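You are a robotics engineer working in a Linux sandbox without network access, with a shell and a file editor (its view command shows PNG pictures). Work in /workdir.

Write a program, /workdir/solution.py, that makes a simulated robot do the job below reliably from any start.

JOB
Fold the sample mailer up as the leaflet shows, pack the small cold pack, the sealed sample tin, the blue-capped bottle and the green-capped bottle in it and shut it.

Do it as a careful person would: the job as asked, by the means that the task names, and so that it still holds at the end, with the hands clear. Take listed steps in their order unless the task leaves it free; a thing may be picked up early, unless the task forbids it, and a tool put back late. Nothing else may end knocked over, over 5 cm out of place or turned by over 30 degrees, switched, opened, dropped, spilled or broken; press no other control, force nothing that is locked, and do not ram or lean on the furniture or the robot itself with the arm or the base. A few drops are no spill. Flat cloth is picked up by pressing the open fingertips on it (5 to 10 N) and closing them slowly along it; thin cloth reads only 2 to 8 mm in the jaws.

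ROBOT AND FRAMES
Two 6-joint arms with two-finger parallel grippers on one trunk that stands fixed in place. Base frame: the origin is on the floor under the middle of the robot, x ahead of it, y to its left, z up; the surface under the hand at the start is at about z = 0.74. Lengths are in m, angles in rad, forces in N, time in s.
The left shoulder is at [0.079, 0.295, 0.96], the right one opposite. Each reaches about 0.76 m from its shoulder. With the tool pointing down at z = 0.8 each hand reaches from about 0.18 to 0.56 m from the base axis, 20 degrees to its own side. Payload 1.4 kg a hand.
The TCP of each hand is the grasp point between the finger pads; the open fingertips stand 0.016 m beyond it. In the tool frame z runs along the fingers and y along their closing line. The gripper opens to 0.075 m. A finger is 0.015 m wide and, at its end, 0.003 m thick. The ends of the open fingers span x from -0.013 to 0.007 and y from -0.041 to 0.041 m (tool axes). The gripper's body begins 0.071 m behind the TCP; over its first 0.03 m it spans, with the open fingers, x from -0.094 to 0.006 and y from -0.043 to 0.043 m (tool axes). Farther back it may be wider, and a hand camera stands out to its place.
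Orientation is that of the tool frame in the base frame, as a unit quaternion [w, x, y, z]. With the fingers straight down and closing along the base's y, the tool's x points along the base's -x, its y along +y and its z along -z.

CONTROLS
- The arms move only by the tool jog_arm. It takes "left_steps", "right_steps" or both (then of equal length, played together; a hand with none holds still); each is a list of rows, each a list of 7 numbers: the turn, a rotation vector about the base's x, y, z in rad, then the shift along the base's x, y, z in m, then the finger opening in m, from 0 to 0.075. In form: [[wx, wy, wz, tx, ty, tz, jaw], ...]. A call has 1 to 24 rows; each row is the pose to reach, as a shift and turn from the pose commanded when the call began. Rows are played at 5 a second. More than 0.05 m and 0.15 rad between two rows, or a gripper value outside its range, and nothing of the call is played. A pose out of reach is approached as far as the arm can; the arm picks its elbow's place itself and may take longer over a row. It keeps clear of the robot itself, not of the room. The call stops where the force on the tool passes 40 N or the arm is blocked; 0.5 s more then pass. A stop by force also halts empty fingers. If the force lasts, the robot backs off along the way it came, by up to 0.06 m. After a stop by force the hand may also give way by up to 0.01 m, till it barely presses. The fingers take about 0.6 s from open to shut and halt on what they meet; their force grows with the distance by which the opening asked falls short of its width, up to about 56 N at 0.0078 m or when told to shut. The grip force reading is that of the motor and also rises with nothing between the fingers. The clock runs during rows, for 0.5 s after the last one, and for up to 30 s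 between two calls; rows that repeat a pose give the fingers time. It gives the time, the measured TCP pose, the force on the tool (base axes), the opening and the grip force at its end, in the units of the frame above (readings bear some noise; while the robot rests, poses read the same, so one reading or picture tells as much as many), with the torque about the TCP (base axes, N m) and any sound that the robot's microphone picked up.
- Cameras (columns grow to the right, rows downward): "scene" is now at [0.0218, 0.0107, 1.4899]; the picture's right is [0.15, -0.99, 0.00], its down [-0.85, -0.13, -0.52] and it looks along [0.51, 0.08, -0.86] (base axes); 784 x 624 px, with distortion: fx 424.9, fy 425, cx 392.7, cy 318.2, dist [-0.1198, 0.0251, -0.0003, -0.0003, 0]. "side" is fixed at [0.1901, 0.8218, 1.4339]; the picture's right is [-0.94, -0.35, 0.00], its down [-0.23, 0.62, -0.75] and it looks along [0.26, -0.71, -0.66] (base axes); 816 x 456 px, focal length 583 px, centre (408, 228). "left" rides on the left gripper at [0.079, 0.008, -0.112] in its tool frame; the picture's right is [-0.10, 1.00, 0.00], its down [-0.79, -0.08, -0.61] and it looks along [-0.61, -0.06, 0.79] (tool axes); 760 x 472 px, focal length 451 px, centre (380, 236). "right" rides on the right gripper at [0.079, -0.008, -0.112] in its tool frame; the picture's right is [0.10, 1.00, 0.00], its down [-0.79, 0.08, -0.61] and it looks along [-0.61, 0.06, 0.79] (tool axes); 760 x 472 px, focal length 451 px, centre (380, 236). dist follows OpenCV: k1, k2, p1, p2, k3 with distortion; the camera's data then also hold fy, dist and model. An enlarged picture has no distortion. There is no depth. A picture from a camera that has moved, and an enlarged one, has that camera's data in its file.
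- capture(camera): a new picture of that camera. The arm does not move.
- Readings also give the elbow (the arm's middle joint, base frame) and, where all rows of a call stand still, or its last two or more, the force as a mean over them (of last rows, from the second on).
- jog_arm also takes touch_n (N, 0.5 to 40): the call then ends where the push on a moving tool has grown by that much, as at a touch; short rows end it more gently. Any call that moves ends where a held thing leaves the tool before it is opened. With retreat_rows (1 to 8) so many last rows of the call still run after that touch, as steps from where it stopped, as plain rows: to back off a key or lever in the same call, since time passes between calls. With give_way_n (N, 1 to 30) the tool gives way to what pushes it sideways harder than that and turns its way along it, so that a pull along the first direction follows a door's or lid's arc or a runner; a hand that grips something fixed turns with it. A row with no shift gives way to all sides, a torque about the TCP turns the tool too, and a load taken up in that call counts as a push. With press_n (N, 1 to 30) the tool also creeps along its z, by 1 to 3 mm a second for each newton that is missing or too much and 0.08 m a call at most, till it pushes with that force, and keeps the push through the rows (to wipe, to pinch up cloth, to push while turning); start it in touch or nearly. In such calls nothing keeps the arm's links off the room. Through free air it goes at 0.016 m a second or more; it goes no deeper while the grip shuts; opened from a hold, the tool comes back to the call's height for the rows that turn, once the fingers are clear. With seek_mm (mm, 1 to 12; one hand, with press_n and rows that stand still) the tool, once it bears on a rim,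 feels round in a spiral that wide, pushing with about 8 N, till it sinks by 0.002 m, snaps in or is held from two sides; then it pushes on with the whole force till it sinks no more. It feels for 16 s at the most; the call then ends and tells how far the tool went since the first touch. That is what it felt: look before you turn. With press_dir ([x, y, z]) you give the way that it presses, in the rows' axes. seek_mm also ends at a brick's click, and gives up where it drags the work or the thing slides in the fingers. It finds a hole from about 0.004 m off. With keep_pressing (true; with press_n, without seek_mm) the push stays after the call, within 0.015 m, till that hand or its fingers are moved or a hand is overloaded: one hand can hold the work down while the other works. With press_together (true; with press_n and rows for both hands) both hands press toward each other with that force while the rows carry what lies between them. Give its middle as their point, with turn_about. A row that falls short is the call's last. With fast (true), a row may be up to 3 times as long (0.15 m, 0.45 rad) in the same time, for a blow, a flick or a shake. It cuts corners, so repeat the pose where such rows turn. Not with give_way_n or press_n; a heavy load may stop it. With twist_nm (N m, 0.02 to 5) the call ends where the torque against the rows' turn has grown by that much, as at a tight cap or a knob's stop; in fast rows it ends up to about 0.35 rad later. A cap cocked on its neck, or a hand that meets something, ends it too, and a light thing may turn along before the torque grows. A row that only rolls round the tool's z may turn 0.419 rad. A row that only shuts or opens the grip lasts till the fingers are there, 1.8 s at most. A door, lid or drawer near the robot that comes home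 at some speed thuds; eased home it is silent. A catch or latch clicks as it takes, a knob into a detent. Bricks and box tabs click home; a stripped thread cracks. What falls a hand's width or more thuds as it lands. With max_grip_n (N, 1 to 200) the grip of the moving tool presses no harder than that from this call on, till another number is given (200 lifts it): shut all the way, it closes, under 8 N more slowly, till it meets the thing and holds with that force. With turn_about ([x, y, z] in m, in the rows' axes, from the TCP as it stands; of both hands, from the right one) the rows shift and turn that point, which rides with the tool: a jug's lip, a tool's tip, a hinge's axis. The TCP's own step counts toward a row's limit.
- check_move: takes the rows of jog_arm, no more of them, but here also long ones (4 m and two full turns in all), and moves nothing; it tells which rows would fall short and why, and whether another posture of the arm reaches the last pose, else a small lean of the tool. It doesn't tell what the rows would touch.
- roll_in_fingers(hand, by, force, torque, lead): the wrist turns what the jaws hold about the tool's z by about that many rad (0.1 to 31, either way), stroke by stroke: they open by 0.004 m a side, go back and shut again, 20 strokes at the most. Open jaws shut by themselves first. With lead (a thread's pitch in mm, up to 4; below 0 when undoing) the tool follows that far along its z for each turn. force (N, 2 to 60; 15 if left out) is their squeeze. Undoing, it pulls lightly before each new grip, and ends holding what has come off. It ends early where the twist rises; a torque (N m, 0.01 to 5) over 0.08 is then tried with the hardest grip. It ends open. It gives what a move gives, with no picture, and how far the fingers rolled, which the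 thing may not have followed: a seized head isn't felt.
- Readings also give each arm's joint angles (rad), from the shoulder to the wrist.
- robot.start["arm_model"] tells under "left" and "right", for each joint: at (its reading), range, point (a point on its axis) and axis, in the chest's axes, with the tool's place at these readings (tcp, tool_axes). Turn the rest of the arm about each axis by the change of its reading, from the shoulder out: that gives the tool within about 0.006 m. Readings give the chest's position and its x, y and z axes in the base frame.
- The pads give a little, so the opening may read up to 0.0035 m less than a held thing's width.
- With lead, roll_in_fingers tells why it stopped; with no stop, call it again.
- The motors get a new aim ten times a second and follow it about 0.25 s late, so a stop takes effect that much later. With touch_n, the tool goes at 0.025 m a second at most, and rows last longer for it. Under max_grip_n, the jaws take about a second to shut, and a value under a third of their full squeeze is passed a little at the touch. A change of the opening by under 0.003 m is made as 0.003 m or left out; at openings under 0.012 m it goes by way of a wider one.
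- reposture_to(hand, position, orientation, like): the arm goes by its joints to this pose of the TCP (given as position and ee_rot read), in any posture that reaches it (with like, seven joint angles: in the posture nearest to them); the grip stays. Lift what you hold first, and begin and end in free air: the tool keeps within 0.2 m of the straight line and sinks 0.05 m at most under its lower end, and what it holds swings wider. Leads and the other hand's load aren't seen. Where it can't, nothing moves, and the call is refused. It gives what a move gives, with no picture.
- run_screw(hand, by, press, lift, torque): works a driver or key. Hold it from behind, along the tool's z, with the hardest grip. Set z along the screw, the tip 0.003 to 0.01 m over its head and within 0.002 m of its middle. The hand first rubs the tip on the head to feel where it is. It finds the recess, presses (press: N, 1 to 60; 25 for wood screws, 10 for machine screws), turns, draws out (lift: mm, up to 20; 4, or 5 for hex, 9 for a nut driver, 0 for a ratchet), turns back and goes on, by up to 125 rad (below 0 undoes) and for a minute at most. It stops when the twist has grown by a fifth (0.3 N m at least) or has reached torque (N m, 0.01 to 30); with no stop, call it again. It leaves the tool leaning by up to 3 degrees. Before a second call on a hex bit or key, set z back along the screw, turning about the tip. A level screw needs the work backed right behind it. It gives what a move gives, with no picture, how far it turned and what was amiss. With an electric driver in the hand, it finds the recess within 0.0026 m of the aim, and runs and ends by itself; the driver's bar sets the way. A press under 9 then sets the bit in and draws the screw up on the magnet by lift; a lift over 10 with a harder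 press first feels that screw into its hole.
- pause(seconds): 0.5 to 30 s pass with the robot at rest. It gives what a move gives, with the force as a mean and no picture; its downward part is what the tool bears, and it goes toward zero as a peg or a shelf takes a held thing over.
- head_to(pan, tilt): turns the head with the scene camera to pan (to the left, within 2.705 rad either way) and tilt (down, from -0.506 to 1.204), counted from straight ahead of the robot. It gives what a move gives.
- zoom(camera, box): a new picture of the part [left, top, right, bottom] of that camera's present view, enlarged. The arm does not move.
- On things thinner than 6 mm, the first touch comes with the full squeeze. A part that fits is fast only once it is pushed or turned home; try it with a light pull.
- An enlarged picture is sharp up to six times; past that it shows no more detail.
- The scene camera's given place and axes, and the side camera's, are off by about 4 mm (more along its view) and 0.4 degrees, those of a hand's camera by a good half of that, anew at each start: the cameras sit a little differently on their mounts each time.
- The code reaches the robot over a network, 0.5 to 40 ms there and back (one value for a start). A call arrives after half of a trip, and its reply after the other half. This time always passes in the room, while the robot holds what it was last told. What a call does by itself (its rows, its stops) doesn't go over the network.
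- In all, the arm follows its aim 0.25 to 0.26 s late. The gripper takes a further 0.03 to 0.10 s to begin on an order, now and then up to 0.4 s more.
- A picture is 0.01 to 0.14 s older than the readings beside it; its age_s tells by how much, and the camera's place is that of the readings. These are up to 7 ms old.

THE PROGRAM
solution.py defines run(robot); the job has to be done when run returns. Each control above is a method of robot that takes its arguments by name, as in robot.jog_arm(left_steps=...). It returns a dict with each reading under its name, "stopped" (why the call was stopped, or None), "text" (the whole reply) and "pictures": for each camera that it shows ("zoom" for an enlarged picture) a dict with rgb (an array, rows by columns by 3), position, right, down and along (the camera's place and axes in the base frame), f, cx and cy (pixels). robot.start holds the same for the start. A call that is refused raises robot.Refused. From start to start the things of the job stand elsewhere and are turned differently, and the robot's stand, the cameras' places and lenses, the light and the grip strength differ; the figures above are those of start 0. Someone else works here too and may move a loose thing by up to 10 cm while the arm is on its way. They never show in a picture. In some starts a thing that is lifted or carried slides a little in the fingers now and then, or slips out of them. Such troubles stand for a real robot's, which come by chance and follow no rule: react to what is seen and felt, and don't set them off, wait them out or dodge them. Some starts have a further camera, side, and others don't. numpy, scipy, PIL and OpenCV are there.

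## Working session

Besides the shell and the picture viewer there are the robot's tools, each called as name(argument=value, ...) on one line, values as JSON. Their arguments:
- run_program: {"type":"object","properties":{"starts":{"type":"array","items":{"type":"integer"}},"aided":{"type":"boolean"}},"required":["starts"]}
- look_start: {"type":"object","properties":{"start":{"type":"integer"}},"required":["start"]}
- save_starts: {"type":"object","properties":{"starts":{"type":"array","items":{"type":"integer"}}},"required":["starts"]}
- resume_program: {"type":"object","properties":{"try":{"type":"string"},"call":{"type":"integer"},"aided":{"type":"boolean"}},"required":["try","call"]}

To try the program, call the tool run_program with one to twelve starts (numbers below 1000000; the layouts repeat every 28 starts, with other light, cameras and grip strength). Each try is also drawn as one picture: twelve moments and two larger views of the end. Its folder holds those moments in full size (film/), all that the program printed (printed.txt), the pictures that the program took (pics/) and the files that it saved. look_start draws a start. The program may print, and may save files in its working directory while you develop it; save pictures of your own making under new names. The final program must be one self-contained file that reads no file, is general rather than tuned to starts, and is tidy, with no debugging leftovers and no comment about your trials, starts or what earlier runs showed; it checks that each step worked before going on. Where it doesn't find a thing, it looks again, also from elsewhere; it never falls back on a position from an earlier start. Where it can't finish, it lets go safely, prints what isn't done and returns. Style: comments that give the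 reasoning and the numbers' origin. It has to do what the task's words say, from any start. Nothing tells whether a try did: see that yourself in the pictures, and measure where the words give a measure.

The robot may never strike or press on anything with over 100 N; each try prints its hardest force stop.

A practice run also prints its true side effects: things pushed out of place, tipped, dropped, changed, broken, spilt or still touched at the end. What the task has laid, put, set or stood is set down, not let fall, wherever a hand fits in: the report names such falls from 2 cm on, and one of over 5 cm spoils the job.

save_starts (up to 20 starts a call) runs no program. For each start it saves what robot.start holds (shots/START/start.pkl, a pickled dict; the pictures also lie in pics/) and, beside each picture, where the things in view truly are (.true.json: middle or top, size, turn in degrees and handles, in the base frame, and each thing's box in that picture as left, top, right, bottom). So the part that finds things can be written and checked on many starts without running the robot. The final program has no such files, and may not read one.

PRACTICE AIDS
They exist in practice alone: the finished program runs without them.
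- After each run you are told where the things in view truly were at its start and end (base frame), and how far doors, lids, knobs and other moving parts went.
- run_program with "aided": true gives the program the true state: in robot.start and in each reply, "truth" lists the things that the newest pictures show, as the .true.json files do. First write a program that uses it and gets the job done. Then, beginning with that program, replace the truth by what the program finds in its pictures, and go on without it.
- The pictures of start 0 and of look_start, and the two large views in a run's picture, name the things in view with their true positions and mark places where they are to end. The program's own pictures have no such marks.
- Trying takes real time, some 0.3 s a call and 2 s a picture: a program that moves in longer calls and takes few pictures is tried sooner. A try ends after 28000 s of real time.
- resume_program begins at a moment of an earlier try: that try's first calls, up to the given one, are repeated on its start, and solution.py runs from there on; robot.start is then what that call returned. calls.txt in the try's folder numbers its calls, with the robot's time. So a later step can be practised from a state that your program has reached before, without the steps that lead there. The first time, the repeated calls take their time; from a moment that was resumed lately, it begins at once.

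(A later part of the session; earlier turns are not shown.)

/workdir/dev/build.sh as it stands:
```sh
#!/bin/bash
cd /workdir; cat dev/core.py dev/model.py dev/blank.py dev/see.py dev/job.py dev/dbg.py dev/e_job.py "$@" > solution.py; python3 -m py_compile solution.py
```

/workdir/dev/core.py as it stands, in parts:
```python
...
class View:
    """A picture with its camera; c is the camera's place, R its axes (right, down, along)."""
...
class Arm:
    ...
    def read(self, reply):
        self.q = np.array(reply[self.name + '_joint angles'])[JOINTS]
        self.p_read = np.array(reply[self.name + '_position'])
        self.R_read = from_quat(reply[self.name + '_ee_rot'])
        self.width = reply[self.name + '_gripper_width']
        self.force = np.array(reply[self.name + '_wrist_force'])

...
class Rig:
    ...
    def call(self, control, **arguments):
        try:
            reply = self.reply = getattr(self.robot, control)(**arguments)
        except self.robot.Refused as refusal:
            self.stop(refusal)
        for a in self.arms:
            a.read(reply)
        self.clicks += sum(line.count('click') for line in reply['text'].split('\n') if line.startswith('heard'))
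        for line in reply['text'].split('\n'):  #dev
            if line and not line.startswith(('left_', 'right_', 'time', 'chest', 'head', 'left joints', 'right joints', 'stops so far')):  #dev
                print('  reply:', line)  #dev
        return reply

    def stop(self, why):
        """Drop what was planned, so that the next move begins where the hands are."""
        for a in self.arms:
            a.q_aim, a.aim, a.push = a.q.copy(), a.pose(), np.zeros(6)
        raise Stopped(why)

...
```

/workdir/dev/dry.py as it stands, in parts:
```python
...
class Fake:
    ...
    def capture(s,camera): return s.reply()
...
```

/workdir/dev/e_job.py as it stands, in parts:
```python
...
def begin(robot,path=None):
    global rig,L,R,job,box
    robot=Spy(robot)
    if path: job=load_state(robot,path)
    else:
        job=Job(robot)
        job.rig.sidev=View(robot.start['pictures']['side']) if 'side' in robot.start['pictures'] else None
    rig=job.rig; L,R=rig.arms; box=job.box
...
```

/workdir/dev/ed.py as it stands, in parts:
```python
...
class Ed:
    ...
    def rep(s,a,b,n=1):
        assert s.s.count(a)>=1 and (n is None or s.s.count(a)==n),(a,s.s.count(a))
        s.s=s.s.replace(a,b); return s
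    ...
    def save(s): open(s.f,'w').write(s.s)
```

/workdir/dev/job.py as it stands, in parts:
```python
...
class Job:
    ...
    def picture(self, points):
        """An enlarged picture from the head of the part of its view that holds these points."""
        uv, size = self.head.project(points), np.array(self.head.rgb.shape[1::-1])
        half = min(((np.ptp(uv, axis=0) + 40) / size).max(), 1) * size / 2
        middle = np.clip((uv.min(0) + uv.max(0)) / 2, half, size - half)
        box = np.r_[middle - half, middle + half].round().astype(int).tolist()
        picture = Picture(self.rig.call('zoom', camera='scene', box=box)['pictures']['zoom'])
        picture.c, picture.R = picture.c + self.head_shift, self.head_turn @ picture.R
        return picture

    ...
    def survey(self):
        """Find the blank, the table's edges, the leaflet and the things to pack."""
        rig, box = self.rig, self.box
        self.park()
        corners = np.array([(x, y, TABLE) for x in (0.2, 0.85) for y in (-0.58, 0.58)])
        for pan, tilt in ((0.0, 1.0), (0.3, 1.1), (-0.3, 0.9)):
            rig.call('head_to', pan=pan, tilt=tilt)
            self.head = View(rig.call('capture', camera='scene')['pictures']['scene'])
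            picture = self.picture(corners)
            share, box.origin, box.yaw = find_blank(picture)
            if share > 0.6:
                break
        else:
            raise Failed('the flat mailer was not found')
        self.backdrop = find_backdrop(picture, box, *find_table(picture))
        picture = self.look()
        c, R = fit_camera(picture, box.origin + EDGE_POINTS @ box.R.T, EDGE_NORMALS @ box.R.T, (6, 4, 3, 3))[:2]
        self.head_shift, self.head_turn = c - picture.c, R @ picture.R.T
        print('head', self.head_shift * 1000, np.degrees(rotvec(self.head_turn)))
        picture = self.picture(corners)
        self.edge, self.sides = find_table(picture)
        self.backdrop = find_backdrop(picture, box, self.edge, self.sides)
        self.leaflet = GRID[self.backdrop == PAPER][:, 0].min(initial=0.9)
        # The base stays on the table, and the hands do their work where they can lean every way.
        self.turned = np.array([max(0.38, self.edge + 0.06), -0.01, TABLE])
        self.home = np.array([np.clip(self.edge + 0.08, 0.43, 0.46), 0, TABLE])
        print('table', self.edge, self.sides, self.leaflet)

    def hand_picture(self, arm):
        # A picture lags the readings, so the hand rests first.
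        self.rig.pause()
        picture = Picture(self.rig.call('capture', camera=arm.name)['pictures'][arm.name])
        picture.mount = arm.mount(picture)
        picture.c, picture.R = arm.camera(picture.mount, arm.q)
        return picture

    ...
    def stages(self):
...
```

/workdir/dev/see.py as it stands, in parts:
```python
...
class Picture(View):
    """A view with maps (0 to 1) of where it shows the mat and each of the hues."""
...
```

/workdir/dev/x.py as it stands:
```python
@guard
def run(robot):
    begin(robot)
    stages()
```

```bash
cd /workdir && sed -n 760,1063p dev/job.py
```

```text
        rig.settle(arm, within=0.003)
        arm.jaw = 0
        rig.go(arm, hold=5, max_grip_n=200)
        print('  flap', arm.width)
        rig.move({arm: [hold(*a) for a in np.linspace(first, (-30, 116), 10)]})
        rig.settle(arm, within=0.003)
        self.peek(box.at(80, 0, 130), half=200)
        rig.pause(3)
        arm.bias[:] = 0
        rig.move({arm: [hold(*a) for a in np.linspace((-30, 116), (-22, 65), 6)]})
        p, Q = arm.aim
        rig.move({arm: [(None, None, 0.04), (None,), (None,), (p - 0.06 * Q[:, 2],), (box.at(20, 200 * s, 200), box.R @ lean(arm, 45, 20, 0))]})
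        self.peek(box.at(80, 0, 130), half=200)

    def on_wing(self, arm, y, n, jaw, push=(0, 0), lid=0):
        """A point of a path; y, n: how far the front pad's tip is outside the wing's crease and in front of the lid."""
        box, s = self.box, arm.side
        p, R = box.on('lid', (164, s * (91.6 + y), 1.5 + n), lid=lid)
        return p + jaw / 2 * box.R[:, 0], box.R @ lean(arm, np.interp(y, [-20, 30], [75, 66]), 0, 90), jaw, R @ [0, s * push[0], push[1]]

    def bend_wing(self, arm):
        rig, box, s = self.rig, self.box, arm.side
        lid = box.angles['lid']
        rig.move({arm: [(box.at(30, 215 * s, 130), box.R @ lean(arm, 60, 10, 60), 0.02), self.on_wing(arm, 95, 10, 0.02, lid=lid), self.on_wing(arm, 85, -33, 0.02, lid=lid)]})
        rig.settle(arm, within=0.004)
        rig.go(arm, *self.on_wing(arm, 30, -33, 0.02, lid=lid), speed=0.08)
        rig.settle(arm, within=0.003)
        print('  behind', box.local(arm.pose()[0]), box.local(arm.aim[0]))  #dev
        self.peek(box.at(60, 90 * s, 110), half=120)  #dev
        path = []
        for angle in np.arange(10, 131, 20):
            a = np.radians(angle)
            normal = np.array([-np.sin(a), np.cos(a)])
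            y, n = np.interp(angle, [30, 90], [31, 37]) * np.array([np.cos(a), np.sin(a)]) - (1.5 + 3 * max(np.cos(a), 0)) * normal
            path.append(self.on_wing(arm, y, n, np.interp(angle, [10, 70], [0.02, 0.075]), np.interp(angle, [10, 130], [1.5, 3]) * normal, np.interp(angle, [10, 90], [lid + 15, -5])))
        rig.track(arm, path[:4], speed=0.06)
        self.peek(box.at(60, 90 * s, 110), half=170)
        rig.track(arm, path[4:], speed=0.06)
        print('  wing', box.local(arm.pose()[0]), box.local(arm.aim[0]))
        self.peek(box.at(60, 90 * s, 110), half=170)
        rig.track(arm, [self.on_wing(arm, -30, 24, 0.045, (-1.5, 0))], speed=0.06)
        self.peek(box.at(60, 90 * s, 110), half=170)
        rig.go(arm, *self.on_wing(arm, -30, 11, 0.0125, (-1.5, 0)), speed=0.06, hold=20)
        print('  wing', box.local(arm.pose()[0]), box.local(arm.aim[0]), arm.width)
        self.peek(box.at(60, 90 * s, 110), half=170)
        arm.bias[:] = 0
        rig.move({arm: [self.on_wing(arm, -25, 62, 0.075, lid=-12), self.on_wing(arm, 70, 62, 0.075, lid=-12), (box.at(-10, 210 * s, 140), box.R @ lean(arm, 45, 15, 60))]}, speed=0.08)
        self.peek(box.at(60, 90 * s, 110), half=170)

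    def on_flap(self, arm, lid, flap, back, force=0, off=0):
        """A point of a path: one fingertip on the flap, the other on the lid or, while it is steep, behind it."""
        box = self.box
        p, R = box.on('flap', (264, 0, -off), lid=lid, flap=flap)
        Q = box.R @ lean(arm, 28, back, 90)
        across = Q[:, 1] * np.sign(Q[:, 1] @ box.R[:, 0])
        hinge, S = box.on('lid', (118.6, 0, 0), lid=lid)
        jaw = np.interp(lid, [20, 32], [0.075, min((hinge - p) @ S[:, 2] / (across @ S[:, 2]), 0.075)])
        return p + jaw / 2 * across, Q, jaw, force * unit(box.R[:, 0] - UP)

    def tuck(self, arm, other):
        rig, box = self.rig, self.box
        lid, s = box.angles['lid'], other.side
        p, Q = self.on_flap(arm, lid, min(box.angles['flap'], 55), np.interp(lid, [0, 50], [36, 18]), off=14)[:2]
        rig.go(other, box.at(-20, 200 * s, 140))
        rig.move({arm: [(box.at(0, 170 * arm.side, 220), Q, 0.075), (p + box.R @ [0, 0.13 * arm.side, 0.015],), (p + 0.015 * UP,), (p,)]})
        rig.track(arm, [self.on_flap(arm, *k) for k in ((0, 76, 32, 1), (15, 86, 26, 2), (24, 94, 22, 2.5), (32, 100, 20, 3)) if k[0] > min(lid, 30)], speed=0.06)
        print('  tuck', box.local(arm.pose()[0]), box.local(arm.aim[0]), arm.width)  #dev
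        self.peek(box.at(0, 0, 90), half=200)  #dev
        rig.move({other: [(box.at(85, 150 * s, 130), box.R @ lean(other, 54, 0, 90), 0), (box.at(80, -15 * s, 48),), (box.at(68, -15 * s, 48),)]})
        rig.settle(other, within=0.002)
        for k in ((40, 108, 25, 3.5), (46, 113, 29, 4), (50, 114, 32, 4), (56, 114, 36, 4), (62, 112, 40, 4)):
            rig.track(arm, [self.on_flap(arm, *k)], speed=0.05)
            self.peek(box.at(0, 0, 70), half=170)  #dev
        arm.bias[:] = 0
        rig.move({arm: [self.on_lid(arm, 62)], other: [(box.at(85, -15 * s, 55),)]}, speed=0.05)
        self.peek(box.at(0, 0, 70), half=170)  #dev
        rig.move({arm: [self.on_lid(arm, 70), self.on_lid(arm, 80)], other: [(box.at(90, 150 * s, 130),)]}, speed=0.05)

    def on_lid(self, arm, lid, force=2.5):
        """A point of a path: the open hand's farther fingertip on the lid, near its front edge."""
        box = self.box
        Q = box.R @ lean(arm, 28, np.interp(lid, [62, 89], [36, 12]), 90)
        across = Q[:, 1] * np.sign(Q[:, 1] @ box.R[:, 0])
        return box.on('lid', (200, 0, -2), lid=lid)[0] - 0.0375 * across, Q, 0.075, -force * UP

    def press_lid(self, arm, force):
        rig = self.rig
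        rig.move({arm: [self.on_lid(arm, 89), self.on_lid(arm, 89, force)]}, speed=0.05, hold=2)
        print('  lid', self.box.local(arm.pose()[0]), arm.force)  #dev
        self.peek(self.box.at(0, 0, 50), half=170)  #dev
        rig.pause(25)
        self.let_up(arm, 0.06 * UP)
        self.peek(self.box.at(0, 0, 50), half=170)  #dev

    # ------------------------------------------------------------ the job

    def ready(self, arm):
        self.rig.go(arm, self.box.at(-20, 220 * arm.side, 125), self.box.R @ lean(arm, 35, 10, 30))

    def repeat(self, done, step, tries=3, panels=()):
        """Repeat a step, with a look after each go, until the picture shows that it is done."""
        for _ in range(tries):
            if done():
                return True
            try:
                step()
            except Stopped:
                print('RETREAT')
                self.retreat()
            self.look(*panels)
        return done()

    def until(self, done, step, complaint, tries=3, panels=()):
        if not self.repeat(done, step, tries, panels):
            raise Failed(complaint)

    def retreat(self):
        """From wherever the hands are: let go, draw the fingers out along their length, go over the lid and park."""
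        rig = self.rig
        self.holder = None
        for arm in rig.arms:
            arm.laden = False
            for _ in range(3):
                try:
                    arm.bias[:] = 0
                    p, Q = arm.pose()
                    if abs(p[1]) < 0.42 or p[2] < 0.9:
                        rig.go(arm, p, Q, np.clip(arm.width + 0.015, 0.02, 0.075), hold=2, max_grip_n=200)
                        out = p - 0.08 * Q[:, 2]
                        high = np.array([np.clip(out[0], 0.3, 0.38), out[1], TABLE + 0.26])
                        rig.move({arm: [(out,), (high, lean(arm, 0, 35)), (high * [1, 0, 1] + [0, 0.4 * arm.side, 0],)]}, speed=0.1)
                    self.park(arm)
                    break
                except Stopped:
                    continue

    def hold_box(self, arm, y=50):
        """This hand pinches the front wall and presses the mailer on the table."""
        if self.holder is arm and arm.width > 0.0008:
            return
        self.let_go()
        self.square_up(0.03, 10)
        self.take_front(arm, y * arm.side)
        self.rig.go(arm, push=-12 * UP)
        self.holder = arm
        self.look()
        self.grasp = self.box.local(arm.pose()[0]), self.box.yaw, arm.pose()[1]

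    def let_go(self):
        if self.holder:
            self.leave_front(self.holder)
            self.park(self.holder)
            self.holder = None

    def back_wall(self):
        self.box.loose += ['back wall', 'lid']
        self.until(lambda: self.box.angles['back wall'] > 78, self.raise_back, 'the back wall does not stand')

    def front_wall(self):
        self.until(lambda: self.box.angles['front wall'] > 80, self.raise_front, 'the front wall does not stand')
        self.box.loose.remove('front wall')

    def square_up(self, within=0.015, degrees=5):
        box, L = self.box, self.rig.left

        def step():
            if box.yaw > 30:
                self.rig.move({L: self.over_the_lid() + [(box.at(-45, -30, 120), facing(box.R[:, 0], 0, 27))]})
            self.carry(L, self.home, 0)
            self.park(L)
        self.until(lambda: self.lies_at(self.home, 0, within, degrees), step, 'the mailer could not be set square')

    def other(self, arm):
        return self.rig.arms[arm.side > 0]

    def ear(self, arm, end):
        box, ear = self.box, arm.name + (' back ear' if end > 0 else ' front ear')

        def step():
            self.hold_box(self.other(arm))
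            self.ready(arm)
            self.fold_ear(arm, end)
            self.park(arm)
            box.angles[ear] = 86
        self.look(ear)
        self.until(lambda: box.angles[ear] > 65, step, f'the {ear} does not stay in', panels=[ear])
        box.angles[ear] = 88

    def upright(self, arm):
        def step():
            self.hold_box(self.other(arm))
            self.ready(arm)
            self.straighten(arm)
            self.park(arm)
        self.until(lambda: self.box.angles['back wall'] > 85, step, 'the back wall does not stand')

    def side_wall(self, arm):
        box, clicks = self.box, self.rig.clicks
        outer, top, inner = panels = [arm.name + part for part in (' outer wall', ' wall top', ' inner wall')]

        def step():
            self.hold_box(self.other(arm))
            self.ready(arm)
            if box.angles[outer] < 35 or box.angles[top] + box.angles[inner] < 35:
                self.swing_side(arm, self.holder)
            self.roll_side(arm, self.holder)
            self.park(arm)
            box.angles.update(zip(panels, (90, 87, 93)))
        self.upright(arm)
        self.until(lambda: box.angles[outer] > 83 and self.rig.clicks > clicks, step, f'the {arm.name} side wall does not lock', panels=panels)
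        box.angles.update(zip(panels, (90, 87, 93)))

    def sides_up(self):
        self.box.loose.remove('back wall')
        self.box.angles['back wall'] = 90

    def seen_inside(self, item):
        """How much of the thing's own colour the head sees through the mailer's opening; 1 for its whole outline."""
        box = self.box
        opening = np.array([box.at(x, y, 66) for x in (-50, 50) for y in (-93, 93)])
        picture = self.picture(opening)
        seen = picture.cover(picture.maps[item.parts[-1][0]], [opening])[0]
        whole = picture.cover(np.ones_like(picture.light), item.solids(*box.origin[:2], 0)[-1:])[0]
        print('  packed?', item.name, round(seen / whole, 2))  #dev
        return seen / whole

    def pack(self, item):
        rig, box = self.rig, self.box

        def step():
            self.let_go()
            self.find_items([item])
            arm, pitch = self.pick(item, STEEP + FLAT)
            source = arm.aim[0] - 0.04 * UP, arm.aim[1]
            if pitch not in STEEP:
                self.set_down(arm, item, *self.free_place(arm, item, pitch))
            else:
                try:
                    self.place(arm, item, pitch)
                except Stopped:
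                    if not (arm.laden and arm.holds(item)):
                        raise
                    rig.move({arm: [(np.r_[arm.pose()[0][:2], TABLE + 0.12],), (box.at(-10, 200 * arm.side, 120),)]})
                    self.set_down(arm, item, *source)
            self.park(arm)
        before = self.seen_inside(item)
        self.until(lambda: self.seen_inside(item) > before + 0.3, step, f'the {item.name} is not packed', 6)

    def flap(self):
        box, (L, R) = self.box, self.rig.arms

        def step():
            self.hold_box(R, 40)
            self.bend_flap(L)
            self.park(L)
            box.angles['flap'] = 61
        self.until(lambda: box.angles['flap'] > 50, step, 'the flap does not stay bent')

    def wing(self, arm):
        box, wing = self.box, arm.name + ' wing'

        def step():
            self.hold_box(self.other(arm), 40)
            self.bend_wing(arm)
            self.park(arm)
            box.angles[wing] = 92
        self.until(lambda: box.angles[wing] > 82, step, f'the {wing} does not stay bent', panels=[wing])

    def shut(self):
        box, (L, R) = self.box, self.rig.arms

        def done():
            # From the head, a lid that is more than a third of the way down lies within the mailer's outline.
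            lid = box.printed_angle(self.picture(np.concatenate(box.solids())))
            if lid:
                box.angles['lid'] = lid
            elif box.angles['lid'] > 30:
                box.angles['lid'] = 35
            return box.angles['lid'] > 86

        def step():
            self.let_go()
            self.look()
            # Only a flap that is inside the front wall keeps the lid down farther than 65 degrees.
            if box.angles['lid'] < 65:
                self.tuck(R, L)
                self.press_lid(R, 9)
            else:
                p, Q = self.on_lid(R, box.angles['lid'])[:2]
                self.rig.move({R: [(p + 0.06 * UP, Q, 0.075), (p + 0.01 * UP,)]})
                self.press_lid(R, 18)
            self.park()
            box.angles.update({'lid': 90, 'flap': 89})
        self.until(done, step, 'the lid does not stay shut', 4)

    def stages(self):
        L, R = self.rig.arms
        return dict(survey=self.survey, cal_left=lambda: self.calibrate(L), cal_right=lambda: self.calibrate(R), make_room=self.make_room,
                    turn_blank=self.turn_blank, keep_room=self.make_room, lift_edges=self.lift_edges,
                    back_wall=self.back_wall, front_wall=self.front_wall, square_up=self.square_up,
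                    rb_ear=lambda: self.ear(R, 1), rf_ear=lambda: self.ear(R, -1), lb_ear=lambda: self.ear(L, 1), lf_ear=lambda: self.ear(L, -1),
                    left_side=lambda: self.side_wall(L), right_side=lambda: self.side_wall(R), sides_up=self.sides_up,
                    **{'pack%d' % k: lambda item=item: self.pack(item) for k, item in enumerate(self.items)},
                    flap=self.flap, left_wing=lambda: self.wing(L), right_wing=lambda: self.wing(R), shut=self.shut)
```

```bash
cd /workdir && python3 - <<'E'
import sys; sys.path.insert(0,'dev')
import os
os.chdir('dev')
from ed import Ed
e=Ed('core.py')
e.rep("""        for a in self.arms:
            a.read(reply)
        self.clicks +=""","""        for a in self.arms:
            a.read(reply)
        self.clicks +=""")
e.rep("""    def stop(self, why):""","""    def capture(self, camera):
        return self.robot.capture(camera=camera)['pictures'][camera]

    def zoom(self, box):
        return self.robot.zoom(camera='scene', box=box)['pictures']['zoom']

    def stop(self, why):""").save()
e=Ed('job.py')
e.rep("Picture(self.rig.call('zoom', camera='scene', box=box)['pictures']['zoom'])","Picture(self.rig.zoom(box))")
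e.rep("View(rig.call('capture', camera='scene')['pictures']['scene'])","View(rig.capture('scene'))")
e.rep("Picture(self.rig.call('capture', camera=arm.name)['pictures'][arm.name])","Picture(self.rig.capture(arm.name))").save()
E
cat dev/ed.py; cat > dev/x1.py <<'E'
@guard
def run(robot):
    begin(robot)
    stages('survey','cal_left')
E
dev/build.sh dev/x1.py; grep -n "rig.call(" dev/job.py
```

```text
import re
class Ed:
    def __init__(s,f): s.f='/workdir/dev/'+f; s.s=open(s.f).read()
    def rep(s,a,b,n=1):
        assert s.s.count(a)>=1 and (n is None or s.s.count(a)==n),(a,s.s.count(a))
        s.s=s.s.replace(a,b); return s
    def func(s,name,new,top=False):
        m=re.search(r'^def %s\(.*?(?=\n\n\S|\Z)'%name if top else r'^    def %s\(.*?(?=\n    def |\n    @|\n    # ---|\n\n\S|\Z)'%name,s.s,re.S|re.M); assert m,name
        s.s=s.s[:m.start()]+new.strip('\n')+'\n'+s.s[m.end():] if new else s.s[:m.start()]+s.s[m.end()+1:]
        return s
    def save(s): open(s.f,'w').write(s.s)
170:            rig.call('head_to', pan=pan, tilt=tilt)
```

run_program(starts=[28], aided=true)

```text
start 28: the program ran to its end; ended at 37 s after 29 calls; force stops 0; side effects: none; picture: runs/072_start28/film.png
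truly, at the start (base frame, m): sample mailer middle [0.434, 0.024, 0.741], turned -102.0 degrees; small cold pack middle [0.553, -0.292, 0.749], turned -42.0 degrees; sample mailer inside top [0.438, 0.023, 0.743], turned -102.0 degrees; sealed sample tin middle [0.346, -0.294, 0.751], turned 144.0 degrees; blue-capped bottle middle [0.389, 0.423, 0.753], turned -12.0 degrees; green-capped bottle middle [0.626, 0.329, 0.753], turned -111.0 degrees; sample mailer right front ear middle [0.324, -0.079, 0.741], turned to -0.0 degrees (shut 90.0, open 0.0); sample mailer right outer wall middle [0.405, -0.109, 0.741], turned to -0.0 degrees (shut 90.0, open 0.0); sample mailer right wall top middle [0.397, -0.144, 0.741], turned to 0.0 degrees (shut 90.0, open 0.0); sample mailer right inner wall middle [0.39, -0.179, 0.741], turned to 0.0 degrees (shut 90.0, open 0.0); sample mailer front wall middle [0.35, 0.042, 0.741], turned to 0.0 degrees (shut 90.0, open 0.0); sample mailer right back ear middle [0.49, -0.115, 0.741], turned to 0.0 degrees (shut 90.0, open 0.0); sample mailer back wall middle [0.518, 0.005, 0.741], turned to -0.0 degrees (shut 90.0, open 0.0); sample mailer left front ear middle [0.377, 0.163, 0.741], turned to -0.0 degrees (shut 90.0, open 0.0); sample mailer right lid wing middle [0.577, -0.126, 0.741], turned to 0.0 degrees (shut 90.0, open 0.0); sample mailer left outer wall middle [0.463, 0.157, 0.741], turned to -0.0 degrees (shut 90.0, open 0.0)
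truly, at the end (base frame, m): sample mailer middle [0.434, 0.024, 0.741], turned -102.0 degrees; small cold pack middle [0.553, -0.292, 0.749], turned -42.0 degrees; sample mailer inside top [0.438, 0.023, 0.743], turned -102.0 degrees; sealed sample tin middle [0.346, -0.294, 0.751], turned 144.0 degrees; blue-capped bottle middle [0.389, 0.423, 0.753], turned -12.0 degrees; green-capped bottle middle [0.626, 0.329, 0.753], turned -111.0 degrees; sample mailer left inner wall middle [0.478, 0.226, 0.741], turned to 0.0 degrees (shut 90.0, open 0.0); sample mailer left front ear middle [0.377, 0.163, 0.741], turned to -0.0 degrees (shut 90.0, open 0.0); sample mailer right inner wall middle [0.39, -0.179, 0.741], turned to 0.0 degrees (shut 90.0, open 0.0); sample mailer left wall top middle [0.47, 0.192, 0.741], turned to 0.0 degrees (shut 90.0, open 0.0); sample mailer left outer wall middle [0.463, 0.157, 0.741], turned to -0.0 degrees (shut 90.0, open 0.0); sample mailer right wall top middle [0.397, -0.144, 0.741], turned to 0.0 degrees (shut 90.0, open 0.0); sample mailer right outer wall middle [0.405, -0.109, 0.741], turned to -0.0 degrees (shut 90.0, open 0.0)
truly, parts that move: sample mailer right front ear turns from 90 (shut) to 0 (open) degrees: -0 at the start, -0 to -0 on the way, -0 at the end; sample mailer right outer wall turns from 90 (shut) to 0 (open) degrees: -0 at the start, -0 to -0 on the way, -0 at the end; sample mailer right wall top turns from 90 (shut) to 0 (open) degrees: 0 at the start, 0 to 0 on the way, 0 at the end; sample mailer right inner wall turns from 90 (shut) to 0 (open) degrees: 0 at the start, 0 to 0 on the way, 0 at the end; sample mailer front wall turns from 90 (shut) to 0 (open) degrees: 0 at the start, 0 to 0 on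 the way, 0 at the end; sample mailer right back ear turns from 90 (shut) to 0 (open) degrees: 0 at the start, 0 to 0 on the way, 0 at the end; sample mailer back wall turns from 90 (shut) to 0 (open) degrees: -0 at the start, -0 to -0 on the way, -0 at the end; sample mailer left front ear turns from 90 (shut) to 0 (open) degrees: -0 at the start, -0 to -0 on the way, -0 at the end
DONE
```

```bash
cd /workdir && dev/build.sh dev/x.py
```

```text
(no output)
```

run_program(starts=[28,30,31,32,33,34,36,37,38,39,40,41], aided=true)

```text
start 28: the program ran to its end; ended at 1398 s after 787 calls; force stops 0; side effects: none; picture: runs/073_start28/film.png
truly, at the start (base frame, m): sample mailer middle [0.434, 0.024, 0.741], turned -102.0 degrees; small cold pack middle [0.553, -0.292, 0.749], turned -42.0 degrees; sample mailer inside top [0.438, 0.023, 0.743], turned -102.0 degrees; sealed sample tin middle [0.346, -0.294, 0.751], turned 144.0 degrees; blue-capped bottle middle [0.389, 0.423, 0.753], turned -12.0 degrees; green-capped bottle middle [0.626, 0.329, 0.753], turned -111.0 degrees; sample mailer right front ear middle [0.324, -0.079, 0.741], turned to -0.0 degrees (shut 90.0, open 0.0); sample mailer right outer wall middle [0.405, -0.109, 0.741], turned to -0.0 degrees (shut 90.0, open 0.0); sample mailer right wall top middle [0.397, -0.144, 0.741], turned to 0.0 degrees (shut 90.0, open 0.0); sample mailer right inner wall middle [0.39, -0.179, 0.741], turned to 0.0 degrees (shut 90.0, open 0.0); sample mailer front wall middle [0.35, 0.042, 0.741], turned to 0.0 degrees (shut 90.0, open 0.0); sample mailer right back ear middle [0.49, -0.115, 0.741], turned to 0.0 degrees (shut 90.0, open 0.0); sample mailer back wall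 middle [0.518, 0.005, 0.741], turned to -0.0 degrees (shut 90.0, open 0.0); sample mailer left front ear middle [0.377, 0.163, 0.741], turned to -0.0 degrees (shut 90.0, open 0.0); sample mailer right lid wing middle [0.577, -0.126, 0.741], turned to 0.0 degrees (shut 90.0, open 0.0); sample mailer left outer wall middle [0.463, 0.157, 0.741], turned to -0.0 degrees (shut 90.0, open 0.0)
truly, at the end (base frame, m): sample mailer middle [0.443, 0.025, 0.741], turned -86.0 degrees; small cold pack middle [0.452, 0.028, 0.752], turned 4.0 degrees; sample mailer inside top [0.447, 0.025, 0.743], turned -86.0 degrees; blue-capped bottle middle [0.452, -0.036, 0.756], turned 5.0 degrees; green-capped bottle middle [0.453, 0.091, 0.756], turned -177.0 degrees; sample mailer left wall top middle [0.437, 0.125, 0.807], turned to 89.2 degrees (shut 90.0, open 0.0); sample mailer left lid wing middle [0.433, 0.116, 0.817], turned to 92.7 degrees (shut 90.0, open 0.0); sample mailer left front ear middle [0.407, 0.123, 0.772], turned to 89.5 degrees (shut 90.0, open 0.0); sample mailer left outer wall middle [0.436, 0.128, 0.774], turned to 89.6 degrees (shut 90.0, open 0.0); sample mailer left inner wall middle [0.437, 0.121, 0.775], turned to 90.1 degrees (shut 90.0, open 0.0); sample mailer left back ear middle [0.466, 0.127, 0.772], turned to 89.5 degrees (shut 90.0, open 0.0)
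truly, parts that move: sample mailer right front ear turns from 90 (shut) to 0 (open) degrees: -0 at the start, -74.6 to 147.2 on the way, 89.5 at the end; sample mailer right outer wall turns from 90 (shut) to 0 (open) degrees: -0 at the start, -0 to 90.4 on the way, 89.6 at the end; sample mailer right wall top turns from 90 (shut) to 0 (open) degrees: 0 at the start, 0 to 99.2 on the way, 89.6 at the end; sample mailer right inner wall turns from 90 (shut) to 0 (open) degrees: 0 at the start, -0.1 to 111.3 on the way, 89.8 at the end; sample mailer front wall turns from 90 (shut) to 0 (open) degrees: 0 at the start, 0 to 160 on the way, 91 at the end; sample mailer right back ear turns from 90 (shut) to 0 (open) degrees: 0 at the start, -76.6 to 148.3 on the way, 89.5 at the end; sample mailer back wall turns from 90 (shut) to 0 (open) degrees: -0 at the start, -0.1 to 160.6 on the way, 91.2 at the end; sample mailer left front ear turns from 90 (shut) to 0 (open) degrees: -0 at the start, -74.6 to 143.5 on the way, 89.5 at the end
FAILED the lid does not stay shut

start 30: the program ran to its end; ended at 1463 s after 824 calls; force stops 0; side effects: none; picture: runs/073_start30/film.png
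truly, at the start (base frame, m): sample mailer middle [0.458, -0.065, 0.741], turned -96.0 degrees; small cold pack middle [0.618, -0.412, 0.749], turned 100.0 degrees; sample mailer inside top [0.462, -0.065, 0.743], turned -96.0 degrees; sealed sample tin middle [0.406, -0.503, 0.751], turned 153.0 degrees; blue-capped bottle middle [0.686, 0.111, 0.753], turned -26.0 degrees; green-capped bottle middle [0.55, 0.234, 0.753], turned 36.0 degrees; sample mailer right front ear middle [0.36, -0.179, 0.741], turned to -0.0 degrees (shut 90.0, open 0.0); sample mailer right inner wall middle [0.436, -0.271, 0.741], turned to 0.0 degrees (shut 90.0, open 0.0); sample mailer right wall top middle [0.44, -0.236, 0.741], turned to 0.0 degrees (shut 90.0, open 0.0); sample mailer right outer wall middle [0.444, -0.2, 0.741], turned to -0.0 degrees (shut 90.0, open 0.0); sample mailer front wall middle [0.372, -0.056, 0.741], turned to 0.0 degrees (shut 90.0, open 0.0); sample mailer right back ear middle [0.53, -0.197, 0.741], turned to 0.0 degrees (shut 90.0, open 0.0); sample mailer back wall middle [0.544, -0.074, 0.741], turned to -0.0 degrees (shut 90.0, open 0.0); sample mailer left inner wall middle [0.48, 0.141, 0.741], turned to 0.0 degrees (shut 90.0, open 0.0); sample mailer right lid wing middle [0.616, -0.198, 0.741], turned to 0.0 degrees (shut 90.0, open 0.0); sample mailer left front ear middle [0.386, 0.067, 0.741], turned to -0.0 degrees (shut 90.0, open 0.0)
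truly, at the end (base frame, m): sample mailer middle [0.436, 0.042, 0.741], turned -51.0 degrees; small cold pack middle [0.437, 0.042, 0.752], turned -140.0 degrees; sample mailer inside top [0.439, 0.044, 0.743], turned -51.0 degrees; sealed sample tin middle [0.441, 0.043, 0.772], turned -137.0 degrees; blue-capped bottle middle [0.473, -0.009, 0.756], turned 40.0 degrees; green-capped bottle middle [0.401, 0.091, 0.756], turned 39.0 degrees; sample mailer left wall top middle [0.373, 0.119, 0.807], turned to 89.1 degrees (shut 90.0, open 0.0); sample mailer left back ear middle [0.395, 0.138, 0.772], turned to 89.5 degrees (shut 90.0, open 0.0); sample mailer left lid wing middle [0.376, 0.109, 0.817], turned to 94.5 degrees (shut 90.0, open 0.0); sample mailer left outer wall middle [0.37, 0.122, 0.774], turned to 89.6 degrees (shut 90.0, open 0.0); sample mailer left inner wall middle [0.375, 0.117, 0.775], turned to 90.3 degrees (shut 90.0, open 0.0); sample mailer left front ear middle [0.35, 0.101, 0.772], turned to 89.5 degrees (shut 90.0, open 0.0)
truly, parts that move: sample mailer right front ear turns from 90 (shut) to 0 (open) degrees: -0 at the start, -74.1 to 146.8 on the way, 89.5 at the end; sample mailer right inner wall turns from 90 (shut) to 0 (open) degrees: 0 at the start, -0.1 to 108.8 on the way, 89.8 at the end; sample mailer right wall top turns from 90 (shut) to 0 (open) degrees: 0 at the start, 0 to 99.5 on the way, 89.6 at the end; sample mailer right outer wall turns from 90 (shut) to 0 (open) degrees: -0 at the start, -0 to 90.4 on the way, 89.6 at the end; sample mailer front wall turns from 90 (shut) to 0 (open) degrees: 0 at the start, 0 to 159.9 on the way, 91 at the end; sample mailer right back ear turns from 90 (shut) to 0 (open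) degrees: 0 at the start, -73.3 to 145.8 on the way, 89.5 at the end; sample mailer back wall turns from 90 (shut) to 0 (open) degrees: -0 at the start, -0.1 to 159.6 on the way, 91.2 at the end; sample mailer left inner wall turns from 90 (shut) to 0 (open) degrees: 0 at the start, -0.1 to 109.2 on the way, 90.3 at the end
FAILED the lid does not stay shut

start 31: the program ran to its end; ended at 1492 s after 854 calls; force stops 2, the hardest at 40 N; side effects: none; picture: runs/073_start31/film.png
truly, at the start (base frame, m): sample mailer middle [0.414, 0.078, 0.741], turned -87.0 degrees; small cold pack middle [0.52, -0.295, 0.749], turned -70.0 degrees; sample mailer inside top [0.418, 0.078, 0.743], turned -87.0 degrees; sealed sample tin middle [0.582, -0.113, 0.751], turned 90.0 degrees; blue-capped bottle middle [0.514, 0.33, 0.753], turned -19.0 degrees; green-capped bottle middle [0.554, 0.468, 0.753], turned -53.0 degrees; sample mailer left front ear middle [0.324, 0.198, 0.741], turned to -0.0 degrees (shut 90.0, open 0.0); sample mailer left wall top middle [0.407, 0.25, 0.741], turned to 0.0 degrees (shut 90.0, open 0.0); sample mailer left outer wall middle [0.408, 0.214, 0.741], turned to -0.0 degrees (shut 90.0, open 0.0); sample mailer left inner wall middle [0.405, 0.285, 0.741], turned to 0.0 degrees (shut 90.0, open 0.0); sample mailer front wall middle [0.328, 0.074, 0.741], turned to 0.0 degrees (shut 90.0, open 0.0); sample mailer left back ear middle [0.494, 0.205, 0.741], turned to 0.0 degrees (shut 90.0, open 0.0); sample mailer back wall middle [0.501, 0.082, 0.741], turned to -0.0 degrees (shut 90.0, open 0.0); sample mailer left lid wing middle [0.58, 0.201, 0.741], turned to 0.0 degrees (shut 90.0, open 0.0); sample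 mailer right front ear middle [0.334, -0.05, 0.741], turned to -0.0 degrees (shut 90.0, open 0.0); sample mailer lid middle [0.585, 0.085, 0.741], turned to -0.0 degrees (shut 90.0, open 0.0)
truly, at the end (base frame, m): sample mailer middle [0.458, 0.025, 0.741], turned -81.0 degrees; small cold pack middle [0.463, 0.026, 0.752], turned 8.0 degrees; sample mailer inside top [0.462, 0.026, 0.743], turned -81.0 degrees; sealed sample tin middle [0.468, 0.029, 0.772], turned 76.0 degrees; blue-capped bottle middle [0.473, -0.033, 0.756], turned 9.0 degrees; green-capped bottle middle [0.452, 0.089, 0.756], turned 7.0 degrees; sample mailer left wall top middle [0.443, 0.124, 0.807], turned to 89.5 degrees (shut 90.0, open 0.0); sample mailer left lid wing middle [0.44, 0.116, 0.817], turned to 89.0 degrees (shut 90.0, open 0.0); sample mailer left front ear middle [0.414, 0.12, 0.772], turned to 89.5 degrees (shut 90.0, open 0.0); sample mailer left outer wall middle [0.443, 0.128, 0.774], turned to 89.6 degrees (shut 90.0, open 0.0); sample mailer left inner wall middle [0.444, 0.121, 0.775], turned to 89.8 degrees (shut 90.0, open 0.0); sample mailer left back ear middle [0.472, 0.129, 0.772], turned to 89.5 degrees (shut 90.0, open 0.0)
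truly, parts that move: sample mailer left front ear turns from 90 (shut) to 0 (open) degrees: -0 at the start, -75.5 to 146.9 on the way, 89.5 at the end; sample mailer left wall top turns from 90 (shut) to 0 (open) degrees: 0 at the start, 0 to 99.3 on the way, 89.5 at the end; sample mailer left outer wall turns from 90 (shut) to 0 (open) degrees: -0 at the start, -0.5 to 90.4 on the way, 89.6 at the end; sample mailer left inner wall turns from 90 (shut) to 0 (open) degrees: 0 at the start, 0 to 110 on the way, 89.8 at the end; sample mailer front wall turns from 90 (shut) to 0 (open) degrees: 0 at the start, 0 to 160.3 on the way, 91 at the end; sample mailer left back ear turns from 90 (shut) to 0 (open) degrees: 0 at the start, -71.4 to 144.3 on the way, 89.5 at the end; sample mailer back wall turns from 90 (shut) to 0 (open) degrees: -0 at the start, -0.2 to 159 on the way, 91.2 at the end; sample mailer left lid wing turns from 90 (shut) to 0 (open) degrees: 0 at the start, 0 to 164.9 on the way, 89 at the end
FAILED the lid does not stay shut

start 32: the program ran to its end; ended at 1238 s after 709 calls; force stops 0; side effects: none; picture: runs/073_start32/film.png
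truly, at the start (base frame, m): sample mailer middle [0.411, 0.038, 0.741], turned -105.0 degrees; small cold pack middle [0.328, -0.245, 0.749], turned 120.0 degrees; sample mailer inside top [0.415, 0.037, 0.743], turned -105.0 degrees; sealed sample tin middle [0.479, -0.227, 0.751], turned -23.0 degrees; blue-capped bottle middle [0.46, 0.405, 0.753], turned -158.0 degrees; green-capped bottle middle [0.351, 0.288, 0.753], turned -63.0 degrees; sample mailer right front ear middle [0.297, -0.059, 0.741], turned to -0.0 degrees (shut 90.0, open 0.0); sample mailer right outer wall middle [0.376, -0.093, 0.741], turned to -0.0 degrees (shut 90.0, open 0.0); sample mailer right wall top middle [0.366, -0.128, 0.741], turned to 0.0 degrees (shut 90.0, open 0.0); sample mailer right inner wall middle [0.357, -0.162, 0.741], turned to 0.0 degrees (shut 90.0, open 0.0); sample mailer front wall middle [0.328, 0.061, 0.741], turned to 0.0 degrees (shut 90.0, open 0.0); sample mailer right back ear middle [0.461, -0.103, 0.741], turned to 0.0 degrees (shut 90.0, open 0.0); sample mailer left front ear middle [0.362, 0.18, 0.741], turned to -0.0 degrees (shut 90.0, open 0.0); sample mailer back wall middle [0.495, 0.016, 0.741], turned to -0.0 degrees (shut 90.0, open 0.0); sample mailer right lid wing middle [0.547, -0.118, 0.741], turned to 0.0 degrees (shut 90.0, open 0.0); sample mailer left outer wall middle [0.447, 0.17, 0.741], turned to -0.0 degrees (shut 90.0, open 0.0)
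truly, at the end (base frame, m): sample mailer middle [0.41, -0.006, 0.741], turned -86.0 degrees; small cold pack middle [0.413, -0.003, 0.752], turned -176.0 degrees; sample mailer inside top [0.414, -0.006, 0.743], turned -86.0 degrees; sealed sample tin middle [0.421, -0.004, 0.772], turned -26.0 degrees; blue-capped bottle middle [0.423, -0.061, 0.756], turned -176.0 degrees; green-capped bottle middle [0.414, 0.052, 0.756], turned 4.0 degrees; sample mailer right wall top middle [0.417, -0.106, 0.807], turned to 90.1 degrees (shut 90.0, open 0.0); sample mailer left wall top middle [0.403, 0.094, 0.807], turned to 90.0 degrees (shut 90.0, open 0.0); sample mailer right front ear middle [0.387, -0.108, 0.773], turned to 89.5 degrees (shut 90.0, open 0.0); sample mailer right outer wall middle [0.417, -0.109, 0.774], turned to 89.6 degrees (shut 90.0, open 0.0); sample mailer left front ear middle [0.372, 0.092, 0.773], turned to 89.5 degrees (shut 90.0, open 0.0); sample mailer left outer wall middle [0.402, 0.097, 0.774], turned to 89.6 degrees (shut 90.0, open 0.0); sample mailer right inner wall middle [0.417, -0.102, 0.775], turned to 89.3 degrees (shut 90.0, open 0.0); sample mailer right lid wing middle [0.418, -0.098, 0.78], turned to 89.1 degrees (shut 90.0, open 0.0); sample mailer left inner wall middle [0.403, 0.09, 0.775], turned to 89.4 degrees (shut 90.0, open 0.0); sample mailer left lid wing middle [0.405, 0.084, 0.78], turned to 94.7 degrees (shut 90.0, open 0.0)
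truly, parts that move: sample mailer right front ear turns from 90 (shut) to 0 (open) degrees: -0 at the start, -75.3 to 148.6 on the way, 89.5 at the end; sample mailer right outer wall turns from 90 (shut) to 0 (open) degrees: -0 at the start, -0 to 90.4 on the way, 89.6 at the end; sample mailer right wall top turns from 90 (shut) to 0 (open) degrees: 0 at the start, 0 to 99.3 on the way, 90.1 at the end; sample mailer right inner wall turns from 90 (shut) to 0 (open) degrees: 0 at the start, -0.1 to 107 on the way, 89.3 at the end; sample mailer front wall turns from 90 (shut) to 0 (open) degrees: 0 at the start, 0 to 160.2 on the way, 89.3 at the end; sample mailer right back ear turns from 90 (shut) to 0 (open) degrees: 0 at the start, -72.3 to 143.3 on the way, 89.5 at the end; sample mailer left front ear turns from 90 (shut) to 0 (open) degrees: -0 at the start, -75.3 to 144.7 on the way, 89.5 at the end; sample mailer back wall turns from 90 (shut) to 0 (open) degrees: -0 at the start, -0.1 to 159.3 on the way, 91.1 at the end
DONE

start 33: the program ran to its end; ended at 1206 s after 697 calls; force stops 1, the hardest at 40 N; side effects: none; picture: runs/073_start33/film.png
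truly, at the start (base frame, m): sample mailer middle [0.471, -0.084, 0.741], turned -91.0 degrees; small cold pack middle [0.427, -0.475, 0.749], turned 127.0 degrees; sample mailer inside top [0.475, -0.084, 0.743], turned -91.0 degrees; sealed sample tin middle [0.484, -0.379, 0.751], turned 7.0 degrees; blue-capped bottle middle [0.413, 0.295, 0.753], turned -6.0 degrees; green-capped bottle middle [0.597, 0.267, 0.753], turned -142.0 degrees; sample mailer right front ear middle [0.383, -0.205, 0.741], turned to -0.0 degrees (shut 90.0, open 0.0); sample mailer left front ear middle [0.389, 0.042, 0.741], turned to -0.0 degrees (shut 90.0, open 0.0); sample mailer right outer wall middle [0.468, -0.219, 0.741], turned to -0.0 degrees (shut 90.0, open 0.0); sample mailer front wall middle [0.385, -0.081, 0.741], turned to 0.0 degrees (shut 90.0, open 0.0); sample mailer right wall top middle [0.467, -0.255, 0.741], turned to 0.0 degrees (shut 90.0, open 0.0); sample mailer left wall top middle [0.475, 0.088, 0.741], turned to 0.0 degrees (shut 90.0, open 0.0); sample mailer left inner wall middle [0.476, 0.124, 0.741], turned to 0.0 degrees (shut 90.0, open 0.0); sample mailer left outer wall middle [0.474, 0.052, 0.741], turned to -0.0 degrees (shut 90.0, open 0.0); sample mailer right inner wall middle [0.466, -0.291, 0.741], turned to 0.0 degrees (shut 90.0, open 0.0); sample mailer right back ear middle [0.553, -0.209, 0.741], turned to 0.0 degrees (shut 90.0, open 0.0)
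truly, at the end (base frame, m): sample mailer middle [0.428, -0.006, 0.741], turned -88.0 degrees; small cold pack middle [0.435, -0.004, 0.752], turned -178.0 degrees; sample mailer inside top [0.432, -0.006, 0.743], turned -88.0 degrees; sealed sample tin middle [0.438, -0.003, 0.772], turned 27.0 degrees; blue-capped bottle middle [0.432, -0.062, 0.756], turned 2.0 degrees; green-capped bottle middle [0.437, 0.052, 0.756], turned -178.0 degrees; sample mailer right wall top middle [0.432, -0.106, 0.807], turned to 89.8 degrees (shut 90.0, open 0.0); sample mailer left wall top middle [0.425, 0.094, 0.807], turned to 89.9 degrees (shut 90.0, open 0.0); sample mailer right front ear middle [0.401, -0.107, 0.773], turned to 89.5 degrees (shut 90.0, open 0.0); sample mailer left front ear middle [0.394, 0.093, 0.773], turned to 89.5 degrees (shut 90.0, open 0.0); sample mailer right outer wall middle [0.432, -0.109, 0.774], turned to 89.6 degrees (shut 90.0, open 0.0); sample mailer left outer wall middle [0.424, 0.098, 0.774], turned to 89.6 degrees (shut 90.0, open 0.0); sample mailer right inner wall middle [0.431, -0.102, 0.775], turned to 89.6 degrees (shut 90.0, open 0.0); sample mailer right lid wing middle [0.433, -0.098, 0.78], turned to 89.1 degrees (shut 90.0, open 0.0); sample mailer left inner wall middle [0.425, 0.091, 0.775], turned to 89.5 degrees (shut 90.0, open 0.0)
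truly, parts that move: sample mailer right front ear turns from 90 (shut) to 0 (open) degrees: -0 at the start, -75.6 to 145.9 on the way, 89.5 at the end; sample mailer left front ear turns from 90 (shut) to 0 (open) degrees: -0 at the start, -75.6 to 144.4 on the way, 89.5 at the end; sample mailer right outer wall turns from 90 (shut) to 0 (open) degrees: -0 at the start, -0 to 90.4 on the way, 89.6 at the end; sample mailer front wall turns from 90 (shut) to 0 (open) degrees: 0 at the start, 0 to 160.3 on the way, 89.3 at the end; sample mailer right wall top turns from 90 (shut) to 0 (open) degrees: 0 at the start, 0 to 99.6 on the way, 89.8 at the end; sample mailer left wall top turns from 90 (shut) to 0 (open) degrees: 0 at the start, -0.1 to 99.4 on the way, 89.9 at the end; sample mailer left inner wall turns from 90 (shut) to 0 (open) degrees: 0 at the start, 0 to 107.8 on the way, 89.5 at the end; sample mailer left outer wall turns from 90 (shut) to 0 (open) degrees: -0 at the start, -0.6 to 90.4 on the way, 89.6 at the end
DONE

start 34: the program ran to its end; ended at 1366 s after 779 calls; force stops 0; side effects: none; picture: runs/073_start34/film.png
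truly, at the start (base frame, m): sample mailer middle [0.485, -0.007, 0.741], turned 90.0 degrees; small cold pack middle [0.334, -0.455, 0.749], turned 20.0 degrees; sample mailer inside top [0.481, -0.007, 0.743], turned 90.0 degrees; sealed sample tin middle [0.367, -0.276, 0.751], turned 4.0 degrees; blue-capped bottle middle [0.342, 0.286, 0.753], turned 143.0 degrees; green-capped bottle middle [0.276, 0.156, 0.753], turned -105.0 degrees; sample mailer right lid wing middle [0.313, 0.108, 0.741], turned to 0.0 degrees (shut 90.0, open 0.0); sample mailer left back ear middle [0.401, -0.131, 0.741], turned to 0.0 degrees (shut 90.0, open 0.0); sample mailer left lid wing middle [0.315, -0.124, 0.741], turned to 0.0 degrees (shut 90.0, open 0.0); sample mailer right back ear middle [0.399, 0.117, 0.741], turned to 0.0 degrees (shut 90.0, open 0.0); sample mailer lid middle [0.314, -0.008, 0.741], turned to -0.0 degrees (shut 90.0, open 0.0); sample mailer left wall top middle [0.487, -0.178, 0.741], turned to 0.0 degrees (shut 90.0, open 0.0); sample mailer left outer wall middle [0.486, -0.143, 0.741], turned to -0.0 degrees (shut 90.0, open 0.0); sample mailer left inner wall middle [0.487, -0.214, 0.741], turned to 0.0 degrees (shut 90.0, open 0.0); sample mailer back wall middle [0.399, -0.007, 0.741], turned to -0.0 degrees (shut 90.0, open 0.0); sample mailer tuck flap middle [0.233, -0.009, 0.741], turned to -0.0 degrees (shut 90.0, open 0.0)
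truly, at the end (base frame, m): sample mailer middle [0.471, 0.061, 0.741], turned -81.0 degrees; small cold pack middle [0.474, 0.06, 0.752], turned 8.0 degrees; sample mailer inside top [0.475, 0.061, 0.743], turned -81.0 degrees; sealed sample tin middle [0.483, 0.061, 0.772], turned 7.0 degrees; blue-capped bottle middle [0.487, -0.006, 0.756], turned -170.0 degrees; green-capped bottle middle [0.47, 0.122, 0.756], turned 9.0 degrees; sample mailer left lid wing middle [0.458, 0.15, 0.832], turned to 94.4 degrees (shut 90.0, open 0.0); sample mailer left wall top middle [0.455, 0.16, 0.807], turned to 89.4 degrees (shut 90.0, open 0.0); sample mailer left front ear middle [0.425, 0.155, 0.773], turned to 89.5 degrees (shut 90.0, open 0.0); sample mailer left outer wall middle [0.454, 0.163, 0.774], turned to 89.6 degrees (shut 90.0, open 0.0); sample mailer left inner wall middle [0.456, 0.156, 0.775], turned to 89.9 degrees (shut 90.0, open 0.0); sample mailer left back ear middle [0.484, 0.164, 0.772], turned to 89.5 degrees (shut 90.0, open 0.0)
truly, parts that move: sample mailer right lid wing turns from 90 (shut) to 0 (open) degrees: 0 at the start, -5.7 to 164.4 on the way, 91.7 at the end; sample mailer left back ear turns from 90 (shut) to 0 (open) degrees: 0 at the start, -75.3 to 145.5 on the way, 89.5 at the end; sample mailer left lid wing turns from 90 (shut) to 0 (open) degrees: 0 at the start, 0 to 165.4 on the way, 94.4 at the end; sample mailer right back ear turns from 90 (shut) to 0 (open) degrees: 0 at the start, -75.3 to 144 on the way, 89.5 at the end; sample mailer lid turns from 90 (shut) to 0 (open) degrees: -0 at the start, -44 to 70 on the way, 39.9 at the end; sample mailer left wall top turns from 90 (shut) to 0 (open) degrees: 0 at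 the start, 0 to 99.5 on the way, 89.4 at the end; sample mailer left outer wall turns from 90 (shut) to 0 (open) degrees: -0 at the start, -0.1 to 90.4 on the way, 89.6 at the end; sample mailer left inner wall turns from 90 (shut) to 0 (open) degrees: 0 at the start, 0 to 107.7 on the way, 89.9 at the end
FAILED the lid does not stay shut

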